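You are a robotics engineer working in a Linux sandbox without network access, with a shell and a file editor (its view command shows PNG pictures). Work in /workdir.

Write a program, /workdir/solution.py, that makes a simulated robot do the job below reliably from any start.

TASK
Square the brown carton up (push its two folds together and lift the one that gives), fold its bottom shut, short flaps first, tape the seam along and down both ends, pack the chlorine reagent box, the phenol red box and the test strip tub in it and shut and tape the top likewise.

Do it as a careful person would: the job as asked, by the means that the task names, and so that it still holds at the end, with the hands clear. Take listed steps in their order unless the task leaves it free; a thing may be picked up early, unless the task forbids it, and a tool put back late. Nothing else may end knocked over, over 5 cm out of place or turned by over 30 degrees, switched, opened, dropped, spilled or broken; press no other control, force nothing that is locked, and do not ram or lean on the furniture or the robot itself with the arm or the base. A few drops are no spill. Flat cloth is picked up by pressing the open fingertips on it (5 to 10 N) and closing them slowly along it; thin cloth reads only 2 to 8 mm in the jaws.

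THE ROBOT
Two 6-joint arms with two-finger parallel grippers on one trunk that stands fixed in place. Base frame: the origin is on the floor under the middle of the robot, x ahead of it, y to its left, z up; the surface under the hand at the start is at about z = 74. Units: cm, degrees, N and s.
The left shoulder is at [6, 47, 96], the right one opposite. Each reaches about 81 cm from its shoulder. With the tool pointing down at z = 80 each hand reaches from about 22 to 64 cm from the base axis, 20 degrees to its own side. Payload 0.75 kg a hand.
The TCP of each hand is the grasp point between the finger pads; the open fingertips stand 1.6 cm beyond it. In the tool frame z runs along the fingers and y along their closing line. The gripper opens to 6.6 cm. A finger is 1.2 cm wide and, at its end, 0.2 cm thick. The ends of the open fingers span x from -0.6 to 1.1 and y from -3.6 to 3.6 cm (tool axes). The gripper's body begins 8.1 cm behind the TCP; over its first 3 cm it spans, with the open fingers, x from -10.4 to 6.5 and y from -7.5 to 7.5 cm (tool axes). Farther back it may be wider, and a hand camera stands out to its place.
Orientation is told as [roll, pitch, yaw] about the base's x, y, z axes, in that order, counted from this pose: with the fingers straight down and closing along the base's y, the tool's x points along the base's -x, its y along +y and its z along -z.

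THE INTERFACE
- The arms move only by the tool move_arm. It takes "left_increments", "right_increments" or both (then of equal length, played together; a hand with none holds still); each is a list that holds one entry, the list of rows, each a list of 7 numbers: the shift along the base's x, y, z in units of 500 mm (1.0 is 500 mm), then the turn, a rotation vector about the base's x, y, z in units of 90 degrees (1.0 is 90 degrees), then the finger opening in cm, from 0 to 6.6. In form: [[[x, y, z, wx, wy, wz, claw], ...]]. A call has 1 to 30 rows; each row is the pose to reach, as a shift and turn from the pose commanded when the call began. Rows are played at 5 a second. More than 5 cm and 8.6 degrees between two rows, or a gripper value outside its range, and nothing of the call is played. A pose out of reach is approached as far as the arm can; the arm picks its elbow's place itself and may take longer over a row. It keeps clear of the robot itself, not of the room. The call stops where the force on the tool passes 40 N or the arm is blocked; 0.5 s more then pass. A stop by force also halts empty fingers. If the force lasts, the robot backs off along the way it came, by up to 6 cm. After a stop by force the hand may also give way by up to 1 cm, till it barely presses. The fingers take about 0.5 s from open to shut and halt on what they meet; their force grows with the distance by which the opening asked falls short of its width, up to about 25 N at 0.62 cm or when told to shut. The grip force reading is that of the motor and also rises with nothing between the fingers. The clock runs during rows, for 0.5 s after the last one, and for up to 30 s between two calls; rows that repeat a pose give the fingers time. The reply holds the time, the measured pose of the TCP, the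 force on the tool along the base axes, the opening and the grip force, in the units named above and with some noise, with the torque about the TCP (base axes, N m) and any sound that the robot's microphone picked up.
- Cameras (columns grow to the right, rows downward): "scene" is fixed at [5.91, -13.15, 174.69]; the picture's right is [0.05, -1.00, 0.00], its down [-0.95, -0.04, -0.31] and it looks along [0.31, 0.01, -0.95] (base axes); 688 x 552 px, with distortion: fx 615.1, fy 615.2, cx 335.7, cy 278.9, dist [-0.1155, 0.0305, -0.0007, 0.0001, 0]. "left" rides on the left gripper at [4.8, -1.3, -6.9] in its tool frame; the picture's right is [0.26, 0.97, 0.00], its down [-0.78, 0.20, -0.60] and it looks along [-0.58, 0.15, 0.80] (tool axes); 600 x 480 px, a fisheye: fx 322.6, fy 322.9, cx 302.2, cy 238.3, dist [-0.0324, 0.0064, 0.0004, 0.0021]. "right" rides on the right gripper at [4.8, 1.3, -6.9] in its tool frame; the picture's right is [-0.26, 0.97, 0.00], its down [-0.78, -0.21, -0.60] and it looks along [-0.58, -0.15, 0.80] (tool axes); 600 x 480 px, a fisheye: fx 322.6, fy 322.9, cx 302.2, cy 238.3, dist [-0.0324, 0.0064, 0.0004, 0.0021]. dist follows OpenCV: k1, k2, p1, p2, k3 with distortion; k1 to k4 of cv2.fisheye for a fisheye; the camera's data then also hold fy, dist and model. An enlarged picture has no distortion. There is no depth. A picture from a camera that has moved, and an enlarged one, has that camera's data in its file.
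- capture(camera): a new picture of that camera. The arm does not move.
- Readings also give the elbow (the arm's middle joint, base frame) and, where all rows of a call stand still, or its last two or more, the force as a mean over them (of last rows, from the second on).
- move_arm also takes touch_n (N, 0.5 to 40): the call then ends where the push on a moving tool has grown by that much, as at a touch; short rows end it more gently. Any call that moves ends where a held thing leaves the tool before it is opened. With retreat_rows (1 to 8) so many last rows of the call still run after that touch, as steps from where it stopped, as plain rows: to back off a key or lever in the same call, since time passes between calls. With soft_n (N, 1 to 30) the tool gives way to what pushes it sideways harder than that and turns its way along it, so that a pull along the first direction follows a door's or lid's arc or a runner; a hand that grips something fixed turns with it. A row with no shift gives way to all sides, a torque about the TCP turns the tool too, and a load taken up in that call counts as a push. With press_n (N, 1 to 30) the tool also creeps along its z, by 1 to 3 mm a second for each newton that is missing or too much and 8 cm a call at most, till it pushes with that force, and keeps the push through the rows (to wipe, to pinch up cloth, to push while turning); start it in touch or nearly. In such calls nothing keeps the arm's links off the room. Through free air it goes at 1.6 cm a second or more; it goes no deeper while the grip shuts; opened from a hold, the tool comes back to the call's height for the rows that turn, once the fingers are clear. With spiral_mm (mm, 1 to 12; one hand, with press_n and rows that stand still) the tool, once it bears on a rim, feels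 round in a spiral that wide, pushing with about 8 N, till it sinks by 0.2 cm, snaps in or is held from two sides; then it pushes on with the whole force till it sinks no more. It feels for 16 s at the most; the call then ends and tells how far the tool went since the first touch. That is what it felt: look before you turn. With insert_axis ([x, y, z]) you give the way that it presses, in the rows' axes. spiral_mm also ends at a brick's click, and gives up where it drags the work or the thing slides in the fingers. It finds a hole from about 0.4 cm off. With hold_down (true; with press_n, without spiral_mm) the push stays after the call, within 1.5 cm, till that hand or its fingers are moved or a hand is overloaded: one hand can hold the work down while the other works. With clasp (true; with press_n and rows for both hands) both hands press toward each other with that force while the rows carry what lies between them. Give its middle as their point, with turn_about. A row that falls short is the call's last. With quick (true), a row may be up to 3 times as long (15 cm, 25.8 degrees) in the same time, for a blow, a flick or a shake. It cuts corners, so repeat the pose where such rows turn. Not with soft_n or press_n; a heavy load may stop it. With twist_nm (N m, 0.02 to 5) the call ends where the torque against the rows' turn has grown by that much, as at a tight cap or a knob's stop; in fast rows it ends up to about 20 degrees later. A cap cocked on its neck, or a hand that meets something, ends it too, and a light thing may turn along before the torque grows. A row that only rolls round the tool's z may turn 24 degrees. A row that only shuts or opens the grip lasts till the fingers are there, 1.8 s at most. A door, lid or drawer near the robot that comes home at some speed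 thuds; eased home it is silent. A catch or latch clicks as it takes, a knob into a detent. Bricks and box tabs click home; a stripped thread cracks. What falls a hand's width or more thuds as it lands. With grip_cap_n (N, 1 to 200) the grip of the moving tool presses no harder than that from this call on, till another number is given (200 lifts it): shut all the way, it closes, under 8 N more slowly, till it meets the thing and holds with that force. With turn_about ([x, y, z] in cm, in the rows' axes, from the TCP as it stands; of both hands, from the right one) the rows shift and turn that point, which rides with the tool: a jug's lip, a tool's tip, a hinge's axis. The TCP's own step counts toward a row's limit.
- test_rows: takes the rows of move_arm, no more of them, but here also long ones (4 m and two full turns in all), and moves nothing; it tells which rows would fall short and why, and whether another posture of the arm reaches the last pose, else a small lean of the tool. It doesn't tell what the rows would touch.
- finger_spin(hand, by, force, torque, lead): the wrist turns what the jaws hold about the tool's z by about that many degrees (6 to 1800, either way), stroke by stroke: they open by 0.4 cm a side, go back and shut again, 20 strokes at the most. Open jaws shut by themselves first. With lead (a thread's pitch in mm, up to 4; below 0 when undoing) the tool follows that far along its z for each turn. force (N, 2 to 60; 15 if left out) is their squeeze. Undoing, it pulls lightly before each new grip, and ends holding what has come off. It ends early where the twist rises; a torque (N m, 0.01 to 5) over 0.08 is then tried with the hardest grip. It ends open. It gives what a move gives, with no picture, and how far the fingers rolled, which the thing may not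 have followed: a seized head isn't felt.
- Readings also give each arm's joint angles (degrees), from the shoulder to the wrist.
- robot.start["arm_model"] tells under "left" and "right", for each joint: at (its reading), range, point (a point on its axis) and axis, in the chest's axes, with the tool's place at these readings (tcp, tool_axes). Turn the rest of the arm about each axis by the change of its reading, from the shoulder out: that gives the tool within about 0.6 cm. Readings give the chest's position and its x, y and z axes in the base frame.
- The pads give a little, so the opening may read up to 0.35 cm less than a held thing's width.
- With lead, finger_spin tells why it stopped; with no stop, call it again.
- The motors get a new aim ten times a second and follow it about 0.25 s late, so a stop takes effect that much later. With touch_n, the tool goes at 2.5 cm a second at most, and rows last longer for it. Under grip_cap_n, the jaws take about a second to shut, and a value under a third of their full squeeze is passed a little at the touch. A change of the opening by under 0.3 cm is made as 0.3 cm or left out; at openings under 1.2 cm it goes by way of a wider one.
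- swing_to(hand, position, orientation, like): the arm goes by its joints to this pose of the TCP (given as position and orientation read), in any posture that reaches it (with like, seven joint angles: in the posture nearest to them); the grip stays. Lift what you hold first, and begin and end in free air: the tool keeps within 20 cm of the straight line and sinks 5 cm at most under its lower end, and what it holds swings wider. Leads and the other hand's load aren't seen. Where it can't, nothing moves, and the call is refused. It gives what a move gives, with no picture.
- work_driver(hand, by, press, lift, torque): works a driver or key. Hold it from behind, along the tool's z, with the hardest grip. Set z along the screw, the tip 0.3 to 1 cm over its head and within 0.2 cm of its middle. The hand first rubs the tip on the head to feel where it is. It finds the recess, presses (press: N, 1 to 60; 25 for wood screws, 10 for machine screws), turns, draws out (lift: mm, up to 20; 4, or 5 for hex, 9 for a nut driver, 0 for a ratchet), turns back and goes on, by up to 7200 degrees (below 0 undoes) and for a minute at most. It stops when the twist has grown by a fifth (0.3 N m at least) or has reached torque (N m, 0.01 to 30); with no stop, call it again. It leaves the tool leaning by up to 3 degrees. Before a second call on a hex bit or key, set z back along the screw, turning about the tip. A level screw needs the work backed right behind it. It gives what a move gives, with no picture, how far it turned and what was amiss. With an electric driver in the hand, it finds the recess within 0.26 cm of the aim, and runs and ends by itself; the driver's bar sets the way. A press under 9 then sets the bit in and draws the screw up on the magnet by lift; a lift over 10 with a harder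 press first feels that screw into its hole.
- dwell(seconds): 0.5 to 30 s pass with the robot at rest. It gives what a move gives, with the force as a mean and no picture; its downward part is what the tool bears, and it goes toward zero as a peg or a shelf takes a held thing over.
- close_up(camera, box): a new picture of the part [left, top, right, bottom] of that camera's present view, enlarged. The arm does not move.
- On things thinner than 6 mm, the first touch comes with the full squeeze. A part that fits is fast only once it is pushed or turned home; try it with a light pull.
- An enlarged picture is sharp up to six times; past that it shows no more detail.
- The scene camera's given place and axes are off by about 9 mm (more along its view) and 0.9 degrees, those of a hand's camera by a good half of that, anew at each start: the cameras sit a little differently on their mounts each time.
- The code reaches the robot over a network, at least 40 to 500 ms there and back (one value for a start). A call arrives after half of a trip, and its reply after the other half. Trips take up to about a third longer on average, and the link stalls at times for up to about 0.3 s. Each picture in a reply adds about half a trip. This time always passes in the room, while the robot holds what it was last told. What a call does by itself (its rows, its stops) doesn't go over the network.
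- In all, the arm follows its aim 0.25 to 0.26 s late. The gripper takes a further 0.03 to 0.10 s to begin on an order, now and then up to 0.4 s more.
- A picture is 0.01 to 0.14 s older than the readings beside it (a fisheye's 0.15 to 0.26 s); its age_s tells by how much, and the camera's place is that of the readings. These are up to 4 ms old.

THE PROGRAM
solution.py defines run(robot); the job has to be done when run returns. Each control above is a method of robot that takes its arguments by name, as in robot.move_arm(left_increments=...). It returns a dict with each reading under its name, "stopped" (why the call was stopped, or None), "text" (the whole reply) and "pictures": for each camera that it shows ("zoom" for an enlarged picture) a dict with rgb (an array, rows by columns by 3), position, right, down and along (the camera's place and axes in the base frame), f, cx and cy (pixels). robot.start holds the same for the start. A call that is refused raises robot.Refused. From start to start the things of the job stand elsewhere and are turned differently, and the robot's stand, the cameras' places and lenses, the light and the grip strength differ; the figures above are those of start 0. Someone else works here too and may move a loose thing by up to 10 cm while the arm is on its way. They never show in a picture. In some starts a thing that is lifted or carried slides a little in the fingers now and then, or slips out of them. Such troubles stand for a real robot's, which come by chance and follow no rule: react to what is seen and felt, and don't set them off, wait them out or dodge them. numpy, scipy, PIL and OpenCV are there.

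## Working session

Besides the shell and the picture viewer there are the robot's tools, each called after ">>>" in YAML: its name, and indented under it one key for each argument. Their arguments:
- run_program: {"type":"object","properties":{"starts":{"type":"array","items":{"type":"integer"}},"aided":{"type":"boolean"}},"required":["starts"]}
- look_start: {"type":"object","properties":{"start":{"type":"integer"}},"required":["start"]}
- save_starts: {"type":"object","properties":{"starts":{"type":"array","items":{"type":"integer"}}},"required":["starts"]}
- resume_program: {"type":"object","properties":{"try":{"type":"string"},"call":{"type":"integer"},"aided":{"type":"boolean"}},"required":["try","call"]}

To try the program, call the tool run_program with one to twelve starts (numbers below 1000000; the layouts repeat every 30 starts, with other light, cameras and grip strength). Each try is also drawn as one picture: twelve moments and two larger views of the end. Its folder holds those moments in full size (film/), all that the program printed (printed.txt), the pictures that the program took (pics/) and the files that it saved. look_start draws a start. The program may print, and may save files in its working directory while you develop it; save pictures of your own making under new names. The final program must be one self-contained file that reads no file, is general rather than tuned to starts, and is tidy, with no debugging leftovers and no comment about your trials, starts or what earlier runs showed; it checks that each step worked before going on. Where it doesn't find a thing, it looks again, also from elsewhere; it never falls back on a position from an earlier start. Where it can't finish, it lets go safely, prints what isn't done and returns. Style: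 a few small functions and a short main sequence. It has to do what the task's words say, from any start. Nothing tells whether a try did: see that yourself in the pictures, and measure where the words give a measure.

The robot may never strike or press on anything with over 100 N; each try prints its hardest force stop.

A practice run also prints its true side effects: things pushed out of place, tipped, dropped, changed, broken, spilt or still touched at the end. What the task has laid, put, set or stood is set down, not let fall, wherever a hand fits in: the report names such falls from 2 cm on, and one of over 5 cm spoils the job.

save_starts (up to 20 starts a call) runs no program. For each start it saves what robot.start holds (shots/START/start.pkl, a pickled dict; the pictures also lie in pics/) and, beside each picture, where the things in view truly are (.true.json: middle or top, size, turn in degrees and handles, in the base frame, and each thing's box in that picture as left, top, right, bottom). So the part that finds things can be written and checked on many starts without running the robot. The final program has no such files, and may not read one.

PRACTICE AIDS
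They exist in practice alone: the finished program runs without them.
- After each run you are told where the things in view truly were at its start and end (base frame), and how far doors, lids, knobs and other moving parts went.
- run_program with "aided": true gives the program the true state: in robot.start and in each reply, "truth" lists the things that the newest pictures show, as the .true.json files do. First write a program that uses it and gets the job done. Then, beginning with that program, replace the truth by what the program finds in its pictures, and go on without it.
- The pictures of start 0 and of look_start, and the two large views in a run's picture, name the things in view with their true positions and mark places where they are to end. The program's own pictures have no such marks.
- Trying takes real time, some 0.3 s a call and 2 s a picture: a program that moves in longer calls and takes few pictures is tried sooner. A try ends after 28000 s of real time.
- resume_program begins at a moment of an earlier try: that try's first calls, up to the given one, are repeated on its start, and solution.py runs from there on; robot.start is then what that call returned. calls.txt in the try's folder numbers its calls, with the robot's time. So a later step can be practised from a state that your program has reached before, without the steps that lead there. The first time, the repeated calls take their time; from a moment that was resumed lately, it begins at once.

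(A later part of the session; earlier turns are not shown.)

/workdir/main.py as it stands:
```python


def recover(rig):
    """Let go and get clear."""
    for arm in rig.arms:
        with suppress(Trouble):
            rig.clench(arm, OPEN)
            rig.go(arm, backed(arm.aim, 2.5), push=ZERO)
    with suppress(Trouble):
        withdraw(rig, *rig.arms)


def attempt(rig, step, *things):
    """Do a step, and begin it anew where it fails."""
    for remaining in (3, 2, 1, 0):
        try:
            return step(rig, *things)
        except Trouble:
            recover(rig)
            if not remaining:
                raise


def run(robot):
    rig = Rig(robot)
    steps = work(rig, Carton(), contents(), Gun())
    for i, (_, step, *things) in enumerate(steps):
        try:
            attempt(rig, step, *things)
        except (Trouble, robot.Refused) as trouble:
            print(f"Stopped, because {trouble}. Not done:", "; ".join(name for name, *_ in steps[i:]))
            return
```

View /workdir/v/m.jpg

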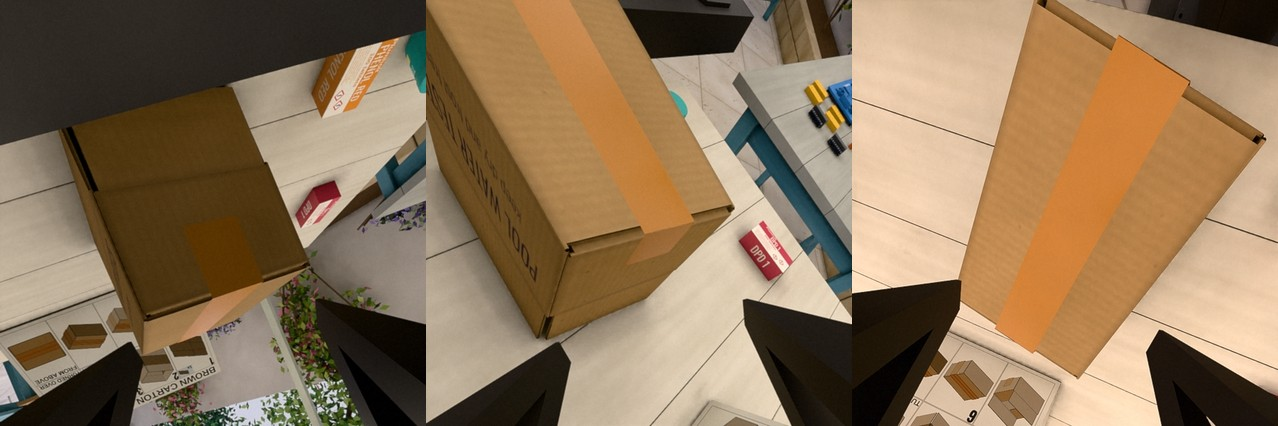

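```bash
cd /workdir; wc -l core.py see.py job.py main.py dbg.py; cat core.py
```

```text
  326 core.py
  340 see.py
  769 job.py
   32 main.py
  143 dbg.py
 1610 total
"""Square a carton up, shut and tape its bottom, pack three things, shut and tape its top.

Lengths are in cm, angles in degrees and forces in N. A pose is (position, axes) in the base frame.
"""
import re
from collections import namedtuple
from contextlib import contextmanager, suppress
from itertools import chain, islice, product, takewhile

import cv2
import numpy as np
from scipy.spatial.transform import Rotation

X, Y, Z = np.eye(3)
ZERO = np.zeros(3)
DOWN = np.diag([-1.0, 1.0, -1.0])
TABLE = 74.0
OPEN = 6.6


class Trouble(Exception):
    """A step did not work."""


# ---------------------------------------------------------------- geometry

def vec(*parts):
    return np.array(parts, float)


def norm(v):
    return np.linalg.norm(v, axis=-1)


def unit(v):
    return np.asarray(v, float) / norm(v)


def cos(angle):
    return np.cos(np.radians(angle))


def sin(angle):
    return np.sin(np.radians(angle))


def wrap(angle, period=360):
    return (angle + period / 2) % period - period / 2


def heading(v):
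    return np.degrees(np.arctan2(v[1], v[0]))


def turn(vector):
    return cv2.Rodrigues(np.radians(vector))[0]


def rot(axis, angle):
    return turn(axis * angle)


def rotvec(R):
    return Rotation.from_matrix(R).as_rotvec(degrees=True)


def point(pose, local):
    return pose[0] + np.asarray(local) @ pose[1].T


def within(pose, local, axes):
    """A pose that is given in the frame of another, in the base frame."""
    return point(pose, local), pose[1] @ axes


def raised(pose, height):
    return pose[0] + Z * height, pose[1]


def backed(pose, distance):
    return point(pose, -Z * distance), pose[1]


def on_table(x, y, yaw):
    return vec(x, y, TABLE), rot(Z, yaw)


def between(a, b, share):
    """The pose that lies this share of the way from a to b."""
    return a[0] + (b[0] - a[0]) * share, turn(rotvec(b[1] @ a[1].T) * share) @ a[1]


def gap(a, b):
    """The distance and the angle between two poses."""
    return norm(b[0] - a[0]), norm(rotvec(b[1] @ a[1].T))


# ---------------------------------------------------------------- arms

UPPER, FORE, HAND, CRANK = 30.58, 30.0, 19.97, 11.24
JOINT_RANGE = np.array([[-170, 170], [-100, 67], [26, 170], [-170, 170], [10, 122], [-170, 170]])
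STIFFNESS = vec(90, 300, 235, 70, 180, 13)  # N m a radian
FLANGE = np.array([[0.0, 0, 1], [0, 1, 0], [-1, 0, 0]])


class Arm:
    """One arm: its kinematics, its readings and the lag of its soft joints. Its poses are those of its tip."""

    def __init__(self, name, reply):
        self.name = name
        self.side = 1 if name == "left" else -1
        self.shoulder = vec(6, 47 * self.side, 96)
        self.errors = np.zeros(15)  # the camera's place and axes, the joints' zeros, the shoulder's place
        self.whites = []  # the table's colour in its camera's pictures
        self.grip = OPEN
        self.tip, self.push = ZERO, ZERO  # the point of the tool that does the work, and the force it is to exert
        self.load_at, self.load = ZERO, ZERO  # the same for a weight that is carried
        self.read(reply)
        self.rebase()

    def read(self, reply):
        R = Rotation.from_euler("xyz", reply[self.name + "_orientation"], degrees=True).as_matrix() @ DOWN
        self.q = self.inverse(vec(*reply[self.name + "_position"]), R)
        self.width = reply[self.name + "_grip_width"]

    def rebase(self):
        """Take the measured pose as the one wanted."""
        self.joints = self.turning_point = self.q
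        self.lagging, self.trim, self.push = vec(0, -0.7, -0.1, 0, 0, 0), np.zeros(6), ZERO
        self.command = self.forward(self.q - self.lag(self.q))

    def forward(self, q):
        R = rot(Z, -self.side * q[0]) @ rot(Y, q[1])
        wrist = self.shoulder + R @ vec(sin(CRANK), 0, cos(CRANK)) * UPPER
        R = R @ rot(Y, q[2] - 90)
        wrist = wrist + R[:, 0] * FORE
        R = R @ rot(X, -self.side * q[3]) @ rot(Y, q[4]) @ rot(X, -self.side * q[5]) @ FLANGE
        return wrist + R[:, 2] * HAND, R

    def inverse(self, p, R):
        """The joints for a pose of the TCP, with the elbow up and the wrist bent forward."""
        d = p - R[:, 2] * HAND - self.shoulder
        reach, span = norm(d[:2]), norm(d)
        bend = np.arccos(np.clip((UPPER ** 2 + span ** 2 - FORE ** 2) / (2 * UPPER * span), -1, 1))
        upper = heading((reach, d[2])) + np.degrees(bend)
        fore = heading((reach - UPPER * cos(upper), d[2] - UPPER * sin(upper)))
        wrist = (rot(Z, heading(d)) @ rot(Y, -fore)).T @ R @ FLANGE.T
        a, b, c = Rotation.from_matrix(wrist).as_euler("XYX", degrees=True)
        s = -self.side
        return vec(s * heading(d), 90 - CRANK - upper, CRANK + upper - fore, s * a, b, s * c)

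    def pose_at(self, q, tip=ZERO):
        """Where this point of the tool truly is at these readings."""
        p, R = self.forward(q + self.errors[6:12])
        return p + self.errors[12:] + R @ tip, R

    def solve(self, pose):
        return self.inverse(point(pose, -self.tip) - self.errors[12:], pose[1]) - self.errors[6:12]

    def reaches(self, *poses):
        return all(((q > JOINT_RANGE[:, 0]) & (q < JOINT_RANGE[:, 1])).all() for q in map(self.solve, poses))

    @property
    def pose(self):
        return self.pose_at(self.q, self.tip)

    @property
    def aim(self):
        return self.pose_at(self.joints, self.tip)

    @property
    def error(self):
        return self.pose[0] - self.aim[0]

    def lag(self, q):
        """How far the joints rest from their command, through gravity and friction."""
        elbow = cos(q[1] + q[2] - 90)
        shoulder = elbow + 1.58 * sin(q[1] + CRANK)
        sag = vec(0, 0.53 * shoulder, 0.38 * elbow, 0, 0, 0)
        friction = vec(0.12, 0.39 * shoulder + 0.09, 0.36 * elbow + 0.1, 0.14, 0.14, 0.14)
        return sag + friction * self.lagging

    def give(self, q, force, at):
        """How far the command must lead the joints for this point of the tool to exert a force."""
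        if not force.any():
            return 0
        points = np.array([self.pose_at(q + step, at)[0] for step in np.eye(7, 6, -1) * 0.1])
        return np.degrees((points[1:] - points[0]) @ force / 100 / np.radians(0.1) / STIFFNESS)

    def lead(self, q):
        """Set the command that brings the joints to these readings, coming from the last ones."""
        moved = np.abs(q - self.turning_point) > 0.06
        self.lagging = np.where(moved, np.sign(self.turning_point - q), self.lagging)
        self.turning_point = np.where(moved, q, self.turning_point)
        self.trim = self.trim * np.exp(-np.abs(q - self.joints) / 15)
        self.joints = q
        strain = self.give(q, self.push, self.tip) + self.give(q, self.load, self.load_at)
        self.command = self.forward(q - self.lag(q) + self.trim + strain)

    def correct(self):
        """Make the next command take up what the joints still lack."""
        lack = self.joints - self.q
        off = np.abs(lack) > 0.08
        same_way = np.sign(lack) == -self.lagging
        self.trim = np.clip(self.trim + np.where(off, np.where(same_way, lack, 0.4 * lack), 0), -2, 2)
        self.lagging = np.where(off, -np.sign(lack), self.lagging)

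    def resync(self):
        """After a long move in free air, put what is amiss down to the reckoning of the command."""
        (p, R), (wanted, axes) = self.forward(self.q), self.forward(self.joints)
        self.command = self.command[0] + p - wanted, R @ axes.T @ self.command[1]


class Rig:
    """The robot: both arms and their cameras."""

    def __init__(self, robot):
        self.robot = robot
        self.left, self.right = self.arms = Arm("left", robot.start), Arm("right", robot.start)
        self.rips = 0  # how often tape was heard to come off the roll

    @property
    def free(self):
        return [arm for arm in self.arms if not arm.load.any()]

    def take(self, reply):
        for arm in self.arms:
            arm.read(reply)
        self.rips += sum(line.count("rip") for line in reply["text"].splitlines() if line.startswith("heard"))
        hindrance = "a pose is out of reach" if "hand out of reach" in reply["text"] else reply["stopped"]
        if hindrance and "left the tool" not in hindrance:
            for arm in self.arms:
                arm.rebase()
            raise Trouble(hindrance)

    def send(self, arms, commands, **options):
        """Go on from the first of these commands through the others. Something sliding off a finger is no hindrance."""
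        steps = commands[:1]
        for command in commands[1:]:
            legs = list(zip(steps[-1], command))
            parts = int(np.max([gap(*leg) for leg in legs] / vec(4.7, 8.2))) + 1
            steps += [[between(*leg, (k + 1) / parts) for leg in legs] for k in range(parts)]
        while steps[1:]:
            call = {}
            for arm, ((p, R), *poses) in zip(arms, zip(*steps[:31])):
                rows = [[*(to - p) / 50, *rotvec(axes @ R.T) / 90, arm.grip] for to, axes in poses]
                call[arm.name + "_increments"] = [np.array(rows).tolist()]
            reply = self.robot.move_arm(**call, **options)
            self.take(reply)
            if reply["stopped"]:
                row = re.search(r"row (\d+)", reply["stopped"])
                rest = steps[int(row[1]) if row else len(rows):]
                return self.send(arms, [[arm.forward(arm.q) for arm in arms], *rest], **options)
            steps = steps[30:]

    def play(self, tracks, hold=0, push=None, **options):
        """Play rows of joint readings for one or both arms, while their pushes change evenly."""
        n = max(len(rows) for rows in tracks.values())
        pushes = {arm: np.linspace(arm.push, (push or {}).get(arm, arm.push), n + 1)[1:] for arm in tracks}
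        commands = [[arm.command for arm in tracks]]
        for i in range(n):
            for arm, rows in tracks.items():
                arm.push = pushes[arm][i]
                arm.lead(rows[i])
            commands.append([arm.command for arm in tracks])
        self.send(list(tracks), commands + commands[-1:] * hold, **options)

    def move(self, routes, speed=3.0, push=None, **options):
        """Lead the tips together, straight from pose to pose of their routes, by so many cm a row."""
        change = max([norm(force - arm.push) for arm, force in (push or {}).items()], default=0)
        stations = list(zip(*([arm.aim, *route] for arm, route in routes.items())))
        tracks = {arm: [] for arm in routes}
        for starts, ends in zip(stations, stations[1:]):
            distance, angle = np.max([gap(a, b) for a, b in zip(starts, ends)], axis=0)
            n = int(np.ceil(max(0.5, distance / speed, angle / min(6, 4 * speed), change / 2.5 / len(stations[1:]))))
            for arm, a, b in zip(routes, starts, ends):
                tracks[arm] += [arm.solve(between(a, b, (i + 1) / n)) for i in range(n)]
        self.play(tracks, push=push, **options)

    def go(self, arm, *route, push=None, **options):
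        self.move({arm: route or [arm.aim]}, push=None if push is None else {arm: push}, **options)

    def both(self, pose, stations, **options):
        """Move both arms through the poses that pose(arm, *station) gives."""
        self.move({arm: [pose(arm, *station) for station in stations] for arm in self.arms}, **options)

    def shift(self, arm, *steps, **options):
        self.go(arm, *[(arm.aim[0] + step, arm.aim[1]) for step in np.cumsum(steps, axis=0)], **options)

    def swing(self, goals, speed=4.0, hold=1):
        """Take the arms to these poses by turning their joints evenly."""
        ways = {arm: np.linspace(arm.joints, arm.solve(goal), 11) for arm, goal in goals.items()}
        steps = [gap(arm.forward(a), arm.forward(b)) for arm, way in ways.items() for a, b in zip(way, way[1:])]
        n = int(np.ceil(10 * max(0.05, np.max(steps / vec(speed, 1.8 * speed)))))
        self.play({arm: np.linspace(way[0], way[-1], n + 1)[1:] for arm, way in ways.items()}, hold)

    def settle(self, *arms):
        """In free air, bring the measured poses to the wanted ones."""
        for _ in range(3):
            off = [arm for arm in arms if norm(arm.error) > 0.12]
            if not off:
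                return
            for arm in off:
                arm.correct()
            self.move({arm: [arm.aim] for arm in off}, hold=1)

    def bear(self, arm, force, most):
        """Advance the tip along a force till it exerts it."""
        way, start = unit(force), arm.aim[0]
        while (arm.aim[0] - start) @ way < most:
            before = arm.pose[0]
            self.shift(arm, way * max(arm.error @ way + 0.35, 0.15), push=force, hold=2)
            lack = -arm.error @ way
            if lack > (0.25 if (arm.pose[0] - before) @ way < 0.1 else 0.7):
                return self.shift(arm, -way * lack)
        raise Trouble(f"the {arm.name} hand met nothing")

    def clench(self, arm, opening, force=200):
        arm.grip = opening
        self.go(arm, hold=5, grip_cap_n=force)

    def wait(self, seconds):
        self.take(self.robot.dwell(seconds=seconds))

    def look(self, *arms):
        return [View(self.robot.capture(camera=arm.name)["pictures"][arm.name], arm) for arm in arms]
```

```bash
cd /workdir; cat see.py
```

```text
# ---------------------------------------------------------------- pictures

CARD, MAGENTA, ORANGE, TEAL, BLUE = (37, 0.075), (-12, 0.08), (33, 0.09), (185, 0.09), (-144, 0.09)  # hue, strength
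CORNERS = np.array(list(product((0, 1), repeat=3)), float)
EDGES = np.array([[i, j] for i in range(8) for j in range(i) if np.abs(CORNERS[i] - CORNERS[j]).sum() == 1])
GRID = np.stack(np.meshgrid(np.arange(14, 72, 0.5), np.arange(-85, 50, 0.5), TABLE), -1)[:, :, 0]
MOST_BENT = 100  # no fold of the carton rests at a greater angle
SLIVER = 3.5  # stripes of a silhouette that are narrower than so many pixels do not show

# shape(x) gives a thing's blocks for x = (x, y, yaw, ...); the last `blanks` of them hide its tints.
Model = namedtuple("Model", "shape tints blanks")


def sample(image, pixels):
    """The image's values at an array of pixels (rows x columns x 2)."""
    pixels = pixels.astype(np.float32)
    return cv2.remap(image, pixels[..., 0], pixels[..., 1], cv2.INTER_LINEAR, borderMode=cv2.BORDER_CONSTANT)


def edge_points(blocks):
    ends = blocks[:, EDGES]
    return ends[:, :, :1] + (ends[:, :, 1:] - ends[:, :, :1]) * np.linspace(0, 1, 13)[:, None]


def silhouette(model, pixels, size):
    mask = np.zeros(size, np.uint8)
    for i, one in enumerate(pixels):
        hull = cv2.convexHull((np.clip(one.reshape(-1, 2), -3000, 3000) * 16).astype(np.int32))
        cv2.fillConvexPoly(mask, hull, 255 * (i < len(pixels) - model.blanks), shift=4)
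    return mask


class View:
    """A picture of a hand's camera, and where that sat."""

    def __init__(self, picture, arm):
        self.lens, self.arm, self.q = picture, arm, arm.q
        p, R = arm.forward(self.q)
        self.at = R.T @ (picture["position"] - p)
        self.axes = R.T @ np.column_stack([picture["right"], picture["down"], picture["along"]])
        self.colours = self.balanced(cv2.GaussianBlur(picture["rgb"].astype(np.float32), (0, 0), 0.8))
        self.chroma = self.colours / (self.colours.sum(-1, keepdims=True) + 0.2) @ np.column_stack(
            [unit([2, -1, -1]), unit([0, 1, -1])]).astype(np.float32)
        dark = (self.colours.max(-1) < np.clip(0.5 - 3 * norm(self.chroma), 0.21, 0.33)).astype(np.uint8)
        self.hidden = cv2.dilate(cv2.erode(dark, np.ones((9, 9))), np.ones((15, 15))) > 0
        self.scores = {}

    @property
    def pose(self):
        errors = self.arm.errors
        return within(self.arm.pose_at(self.q), self.at + errors[:3], turn(errors[3:6]) @ self.axes)

    def project(self, points):
        (p, R), lens, k = self.pose, self.lens, self.lens["dist"]
        x, y, z = np.moveaxis((points - p) @ R, -1, 0)
        r = np.hypot(x, y) + 1e-9
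        t = np.minimum(np.arctan2(r, z), 1.5)
        t = t * (1 + k[0] * t ** 2 + k[1] * t ** 4 + k[2] * t ** 6 + k[3] * t ** 8)
        return np.stack([lens["f"] * x / r * t + lens["cx"], lens["fy"] * y / r * t + lens["cy"]], -1)

    def shows(self, pixels):
        return ((pixels >= 3) & (pixels < vec(*self.lens["rgb"].shape[1::-1]) - 4)).all(-1)

    def balanced(self, rgb):
        """Colours as shares of those of the bare table."""
        pixels = self.project(GRID[40:226, 14:88])
        seen = sample(rgb, pixels)[self.shows(pixels)]
        seen = seen[seen.max(1) < 250]
        if len(seen) < 20:
            seen = rgb.reshape(-1, 3)
        self.arm.whites.append(np.median(seen[seen.min(1) >= 0.6 * np.percentile(seen.min(1), 90)], axis=0))
        return rgb / np.median(self.arm.whites[:15], axis=0).astype(np.float32)

    def score(self, tints):
        """Above 0 where the picture has one of these tints, and not a number on the dark robot."""
        if tints not in self.scores:
            parts = [(self.chroma @ vec(cos(hue), sin(hue)) - strength, self.chroma @ vec(-sin(hue), cos(hue)))
                     for hue, strength in tints]
            score = np.max([along - 2 * np.maximum(np.abs(across) - 0.03, 0) for along, across in parts], axis=0)
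            score = cv2.morphologyEx(score.astype(np.float32), cv2.MORPH_CLOSE, np.ones((3, 3)))
            self.scores[tints] = np.where(self.hidden, np.nan, score).astype(np.float32)
        return self.scores[tints]

    def ignore(self, thing):
        """Treat the part of the picture that a thing takes up as hidden."""
        mask = silhouette(thing.model, self.project(edge_points(thing.model.shape(thing.x))), self.hidden.shape)
        self.hidden, self.scores = self.hidden | (cv2.dilate(mask, np.ones((13, 13))) > 0), {}

    def agreement(self, model, points):
        """The tinted area in a silhouette, less the rest of it and what is tinted around it, in square cm."""
        pixels = self.project(points)
        scale = self.lens["f"] / norm(points.mean((0, 1, 2)) - self.pose[0])
        margin = int(scale) + 1
        low = np.maximum(pixels.min((0, 1, 2)).astype(int) - margin, 0)
        high = np.maximum(pixels.max((0, 1, 2)).astype(int) + margin, 0)
        tinted = np.sign(self.score(model.tints)[low[1]:high[1], low[0]:high[0]])
        if not tinted.size:
            return 0
        mask = silhouette(model, pixels - low, tinted.shape)
        around = cv2.dilate(mask, np.ones((2 * margin, 2 * margin))) > mask
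        return (np.nansum(tinted[mask > 0]) - np.sum(tinted[around] > 0)) / scale ** 2

    def match(self, model, points, reach):
        """Of the outline's points: index, normal, way along it to the tint's border, and weight."""
        pixels = self.project(points)
        mask, along = silhouette(model, pixels, self.hidden.shape), np.gradient(pixels, axis=2)
        along[:, :, [0, -1]] = 0
        along, pixels = along.reshape(-1, 2), pixels.reshape(-1, 2)
        normals = along[:, ::-1] * (1, -1) / (norm(along)[:, None] + 1e-9)
        slack = np.hypot(0.7, 30 / norm(points - self.pose[0]).reshape(-1, 1))  # pixels a step: more from near
        sides, wide = (sample(mask, pixels[:, None] + way[:, None] * vec(-1, 1)[:, None]) / 255 @ (1, -1)
                       for way in (normals * 1.5, normals * slack * SLIVER))
        normals *= np.sign(sides)[:, None]
        steps = np.arange(-reach - 2.5, reach + 3)
        lines = pixels[:, None] + (normals * slack)[:, None] * steps[:, None]
        profile = np.where(self.shows(lines), sample(self.score(model.tints), lines), np.nan)
        seen = (sides * wide > 0.75) & np.isfinite(profile[:, reach + 1:reach + 5]).all(1)
        profile, steps = np.clip(profile[seen], -0.12, 0.15), steps[2:-3] + 0.5
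        drop = np.nan_to_num(profile[:, :-3] - profile[:, 3:])
        before, here, after = drop[:, :-2], drop[:, 1:-1], drop[:, 2:]
        border = (here > np.maximum(before, after)) & (here > 0.04) & (profile[:, :-5] > 0)
        ways = np.where(border, steps + (after - before) / np.maximum(4 * here - 2 * (before + after), 1e-6), 1e3)
        way = ways[np.arange(len(ways)), (border * here / (1 + (steps / reach) ** 2)).argmax(1)]
        return np.flatnonzero(seen), (normals / slack)[seen], way, np.minimum(norm(along / slack)[seen] / 5, 1)


def fit(views, model, guess, spread, reaches=(12, 8, 5, 3, 3)):
    """The x near the guess whose outline suits the views best, and the share of it that they bear out."""
    x = np.array(guess, float)
    for reach in reaches:
        points = edge_points(model.shape(x))
        matches = [view.match(model, points, reach) for view in views]

        def outline(x):
            points = edge_points(model.shape(x)).reshape(-1, 3)
            return np.concatenate([(view.project(points[index]) * normals).sum(1)
                                   for view, (index, normals, *_) in zip(views, matches)])

        here = outline(x)
        slopes = np.column_stack([(outline(x + step) - here) * 100 for step in np.diag(spread) / 100])
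        ways, worth = (np.concatenate([match[k] for match in matches]) for k in (2, 3))
        step = np.zeros(len(x))
        for _ in range(6):
            weighted = slopes.T * worth / (1 + ((slopes @ step - ways) / (reach / 3)) ** 2) ** 2 / reach ** 2 * 4
            step = np.linalg.solve(weighted @ slopes + np.eye(len(x)), weighted @ ways - (x - guess) / spread)
        x = x + step * spread
    return x, worth @ (np.abs(ways) < 2.5) / (worth.sum() + 5)


def climb(views, model, x, steps):
    """Go by ever finer steps to the best agreement. Gives it and its x."""
    def agreement(x):
        points = edge_points(model.shape(x))[:, :, ::4]
        return sum(view.agreement(model, points) for view in views)

    best, moves = agreement(x), np.diag(steps)
    for scale in (1, 0.5, 0.25):
        for _ in range(10):
            last = best
            for move in np.vstack([moves, -moves]) * scale:
                value = agreement(x + move)
                if value > best and ((x + move)[3:] < MOST_BENT).all():
                    x, best = x + move, value
            if best == last:
                break
    return best, x


def patches(view, tints, height, area):
    """The middles of the tinted patches at this height over the table that have about this area."""
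    pixels = view.project(GRID + Z * height)
    tinted = (sample(view.score(tints), pixels) > 0) & view.shows(pixels)
    _, _, stats, middles = cv2.connectedComponentsWithStats(tinted.astype(np.uint8))
    sizes = stats[1:, cv2.CC_STAT_AREA] / 4 / area
    return [GRID[0, 0, :2] + middles[1 + i] / 2 for i in np.argsort(np.abs(np.log(sizes)))[:6] if 0.25 < sizes[i] < 5]


# ---------------------------------------------------------------- shapes

LENGTH, WIDTH, FLAP, CARD_THICKNESS = 22.35, 15.35, 7.5, 0.35  # of the carton, between the middles of its walls


def block(origin, a, b, c):
    """The corners of a block, from one of them and its three edges."""
    return origin + CORNERS @ np.array([a, b, c])


def box(low, high):
    return block(vec(*low), *np.diag(vec(*high) - low))


def drum(x, y, radius, low, high):
    """An upright cylinder, as blocks that cross."""
    bar = box((-radius, -radius * 0.2, low), (radius, radius * 0.2, high))
    return [point((vec(x, y, 0), rot(Z, angle)), bar) for angle in np.arange(0, 180, 22.5)]


def rigid(blocks, *tints, blanks=0):
    return Model(lambda x: point(on_table(*x[:3]), blocks), tints, blanks)


def lying_shape(x):
    """The carton on its front wall, its bottom towards -x and its end walls raised by the angle x[3]."""
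    rise = vec(0, -cos(x[3]), abs(sin(x[3]))) * 15.17
    left, right = vec(0, 11.13, 0.175), vec(0, -10.95 - rise[2] / 75, 0.175)
    lift, blocks = Z * CARD_THICKNESS * cos(x[3]), []
    for start, way, hinge in ((left, right - left, 5.1), (left + lift, rise, 4.75),
                              (left + lift + rise, right - left, 5.1), (right, rise, 4.75)):
        across, inset = np.cross(unit(way), X) * CARD_THICKNESS, unit(way) * 0.4
        blocks.append(block(start - across / 2 - X * 5.05, X * 10.1, way, across))
        blocks += [block(start - across / 2 + end * hinge + inset, end * (FLAP + 0.05), way - 2 * inset, across)
                   for end in (X, -X)]
    return point(on_table(*x[:3]), blocks)


def standing(hinge):
    """The carton upright, its seam along y; x[3:] are the angles of its corners, short flaps and long flaps."""
    def shape(x):
        blocks = [box((-7.75, -11.25, hinge - 10.1), (7.75, 11.25, hinge)), box((-7.8, -10.7, 0), (7.8, 10.7, hinge)),
                  box((-7.2, -11.3, 0.4), (7.2, 11.3, hinge))]
        for out, angle in zip((Y, -Y, X, -X), x[4:]):
            short, along = abs(out[1]), np.cross(Z, out)
            half, span = (LENGTH / 2, WIDTH / 2 - 0.4) if short else (WIDTH / 2, LENGTH / 2 - 0.4)
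            way, across = Z * cos(angle) - out * sin(angle), (out * cos(angle) + Z * sin(angle)) * CARD_THICKNESS
            start = out * half + Z * (hinge - 0.4 * short) - along * span - across / 2
            blocks.append(block(start, way * FLAP, along * 2 * span, across))
        return point(on_table(*x[:3]), blocks @ np.array([(sin(x[3]), -cos(x[3]), 0), Y, Z]))
    return Model(shape, (CARD,), 0)


def packet(length, width, height, tint):
    """A box whose top is white but for a stripe."""
    return rigid([box((-length / 2, -width / 2, 0), (length / 2, width / 2, height)),
                  box((-length / 2, -width / 2, height), (length / 2, 0.08 * width, height))], tint, blanks=1)


class Thing:
    """Something on the table: x is where it was last seen, and spread how far off that may be."""

    proof = 0.6  # the share of its outline that the pictures must bear out
    bounds = (14, -85), (72, 50)  # of the part of the table where it may be

    def __init__(self, name, model, middle, area, yaws, angles=()):
        self.name, self.model, self.middle, self.area, self.yaws = name, model, vec(*middle), area, yaws
        self.x, self.spread = vec(0, 0, 0, *angles), vec(1.5, 1.5, 8, *[12] * len(angles))

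    @property
    def pose(self):
        return on_table(*self.x[:3])

    def at(self, local, axes):
        return within(self.pose, local, axes)

    def clears(self, place, room):
        """Whether it keeps out of the rectangle that reaches so far to either side of a place."""
        outline = self.model.shape(self.x)[..., :2].reshape(-1, 2)
        return ((outline.min(0) > place + room) | (outline.max(0) < place - room)).any()

    def stayed(self, views):
        x, support = fit(views, self.model, self.x, np.r_[self.spread[:3], np.ones(len(self.x) - 3)])
        return support > 0.35 and norm(x[:2] - self.x[:2]) < 1.4

    def guesses(self, views, steps):
        """The poses all over the table that agree best with the views, the best first."""
        places = [place for view in views for place in patches(view, self.model.tints, self.middle[2], self.area)]
        places = [place for i, place in enumerate(places) if all(norm(place - other) > 2 for other in places[:i])
                  and (np.clip(place, *self.bounds) == place).all()]
        starts = [vec(*(place - (rot(Z, yaw) @ self.middle)[:2]), yaw, *self.x[3:])
                  for place, yaw in product(places, self.x[2] + vec(*self.yaws))]
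        peaks = [climb(views, self.model, x, steps) for x in [self.x, *starts]]
        return [x for _, x in sorted(peaks, key=lambda peak: -peak[0])[:3]]

    def find(self, views, afresh=False):
        """Look for it where it was, then all over the table. Gives how far it has moved."""
        x, support = fit(views, self.model, self.x, self.spread) if views else (self.x, 0)
        if views and (afresh or support < self.proof + 0.18):
            fits = [fit(views, self.model, guess, self.spread) for guess in self.guesses(views, self.spread)]
            rival, better = max(fits, key=lambda result: result[1])
            if better > support + (0 if afresh else 0.1):
                x, support = rival, better
        if support < self.proof:
            raise Trouble(f"the {self.name} is not to be seen")
        moved, self.x = norm(x[:2] - self.x[:2]), x
        return moved


class Carton(Thing):
    """The carton. While it lies, it has no hinge height."""

    proof = 0.48

    def __init__(self):
        super().__init__("carton", Model(lying_shape, (CARD,), 0), (0, -7.5, 1), 900, (-30, 0, 30), [2])
        self.hinge, self.taped, self.filled_before = None, False, {}

    def stands(self, x, y, yaw, hinge):
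        """Take it to stand here, with the hinges of its upright flaps at this height over the table."""
        super().__init__("carton", standing(hinge), (0, 0, hinge), 700, (-30, 0, 30), [88, 0, 0, 0, 0])
        self.x[:3], self.hinge, self.taped = (x, y, yaw), hinge, False

    def facing(self, local, axes):
        """A pose from the middle of its hinges' plane, with y towards its left wall."""
        return within(raised(on_table(*self.x[:2], wrap(self.x[2], 90)), self.hinge), local, axes)


class Item(Thing):
    """Something to pack. Without a length it is round."""

    proof, bounds, squeeze = 0.42, ((18, -32), (64, 50)), 10

    def __init__(self, name, tint, width, height, length=None):
        self.round, self.width, self.height, self.length = not length, width, height, length or width
        self.nape = min(height, 4)  # the height at which it is held for packing
        if self.round:
            self.proof = 0.35  # it may have toppled
            super().__init__(name, rigid(drum(0, 0, width / 2, 0, height), tint), (0, 0, height / 2), 28, [0])
        else:
            model = packet(length, width, height, tint)
            super().__init__(name, model, (0, 0.5, height - 0.5), 0.6 * length * width, range(0, 360, 30))

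    def stowed(self):
        return min(norm(self.x[:2] - slot) for slot in SLOTS) < 2 and (self.round or abs(wrap(self.x[2], 180)) < 15)


def contents():
    return [Item("chlorine reagent box", MAGENTA, 4.8, 3.4, 9.5), Item("phenol red box", ORANGE, 4.4, 3.0, 7.5),
            Item("test strip tub", TEAL, 4.85, 4.5)]


class Gun(Thing):
    """The tape gun. It lies on its plate, its nose towards x."""

    width, squeeze = 2.2, 200
    home = None  # the pose that it has to be brought back to

    def __init__(self):
        handle, hub = box((-14.7, -2.75, 1.45), (-1.95, -0.75, 4.25)), drum(3.97, 0.9, 3.5, 5.35, 5.45)
        super().__init__("tape gun", rigid([handle, *hub], BLUE), (3.97, 0.9, 5.4), 40, (-30, 0, 30))
```

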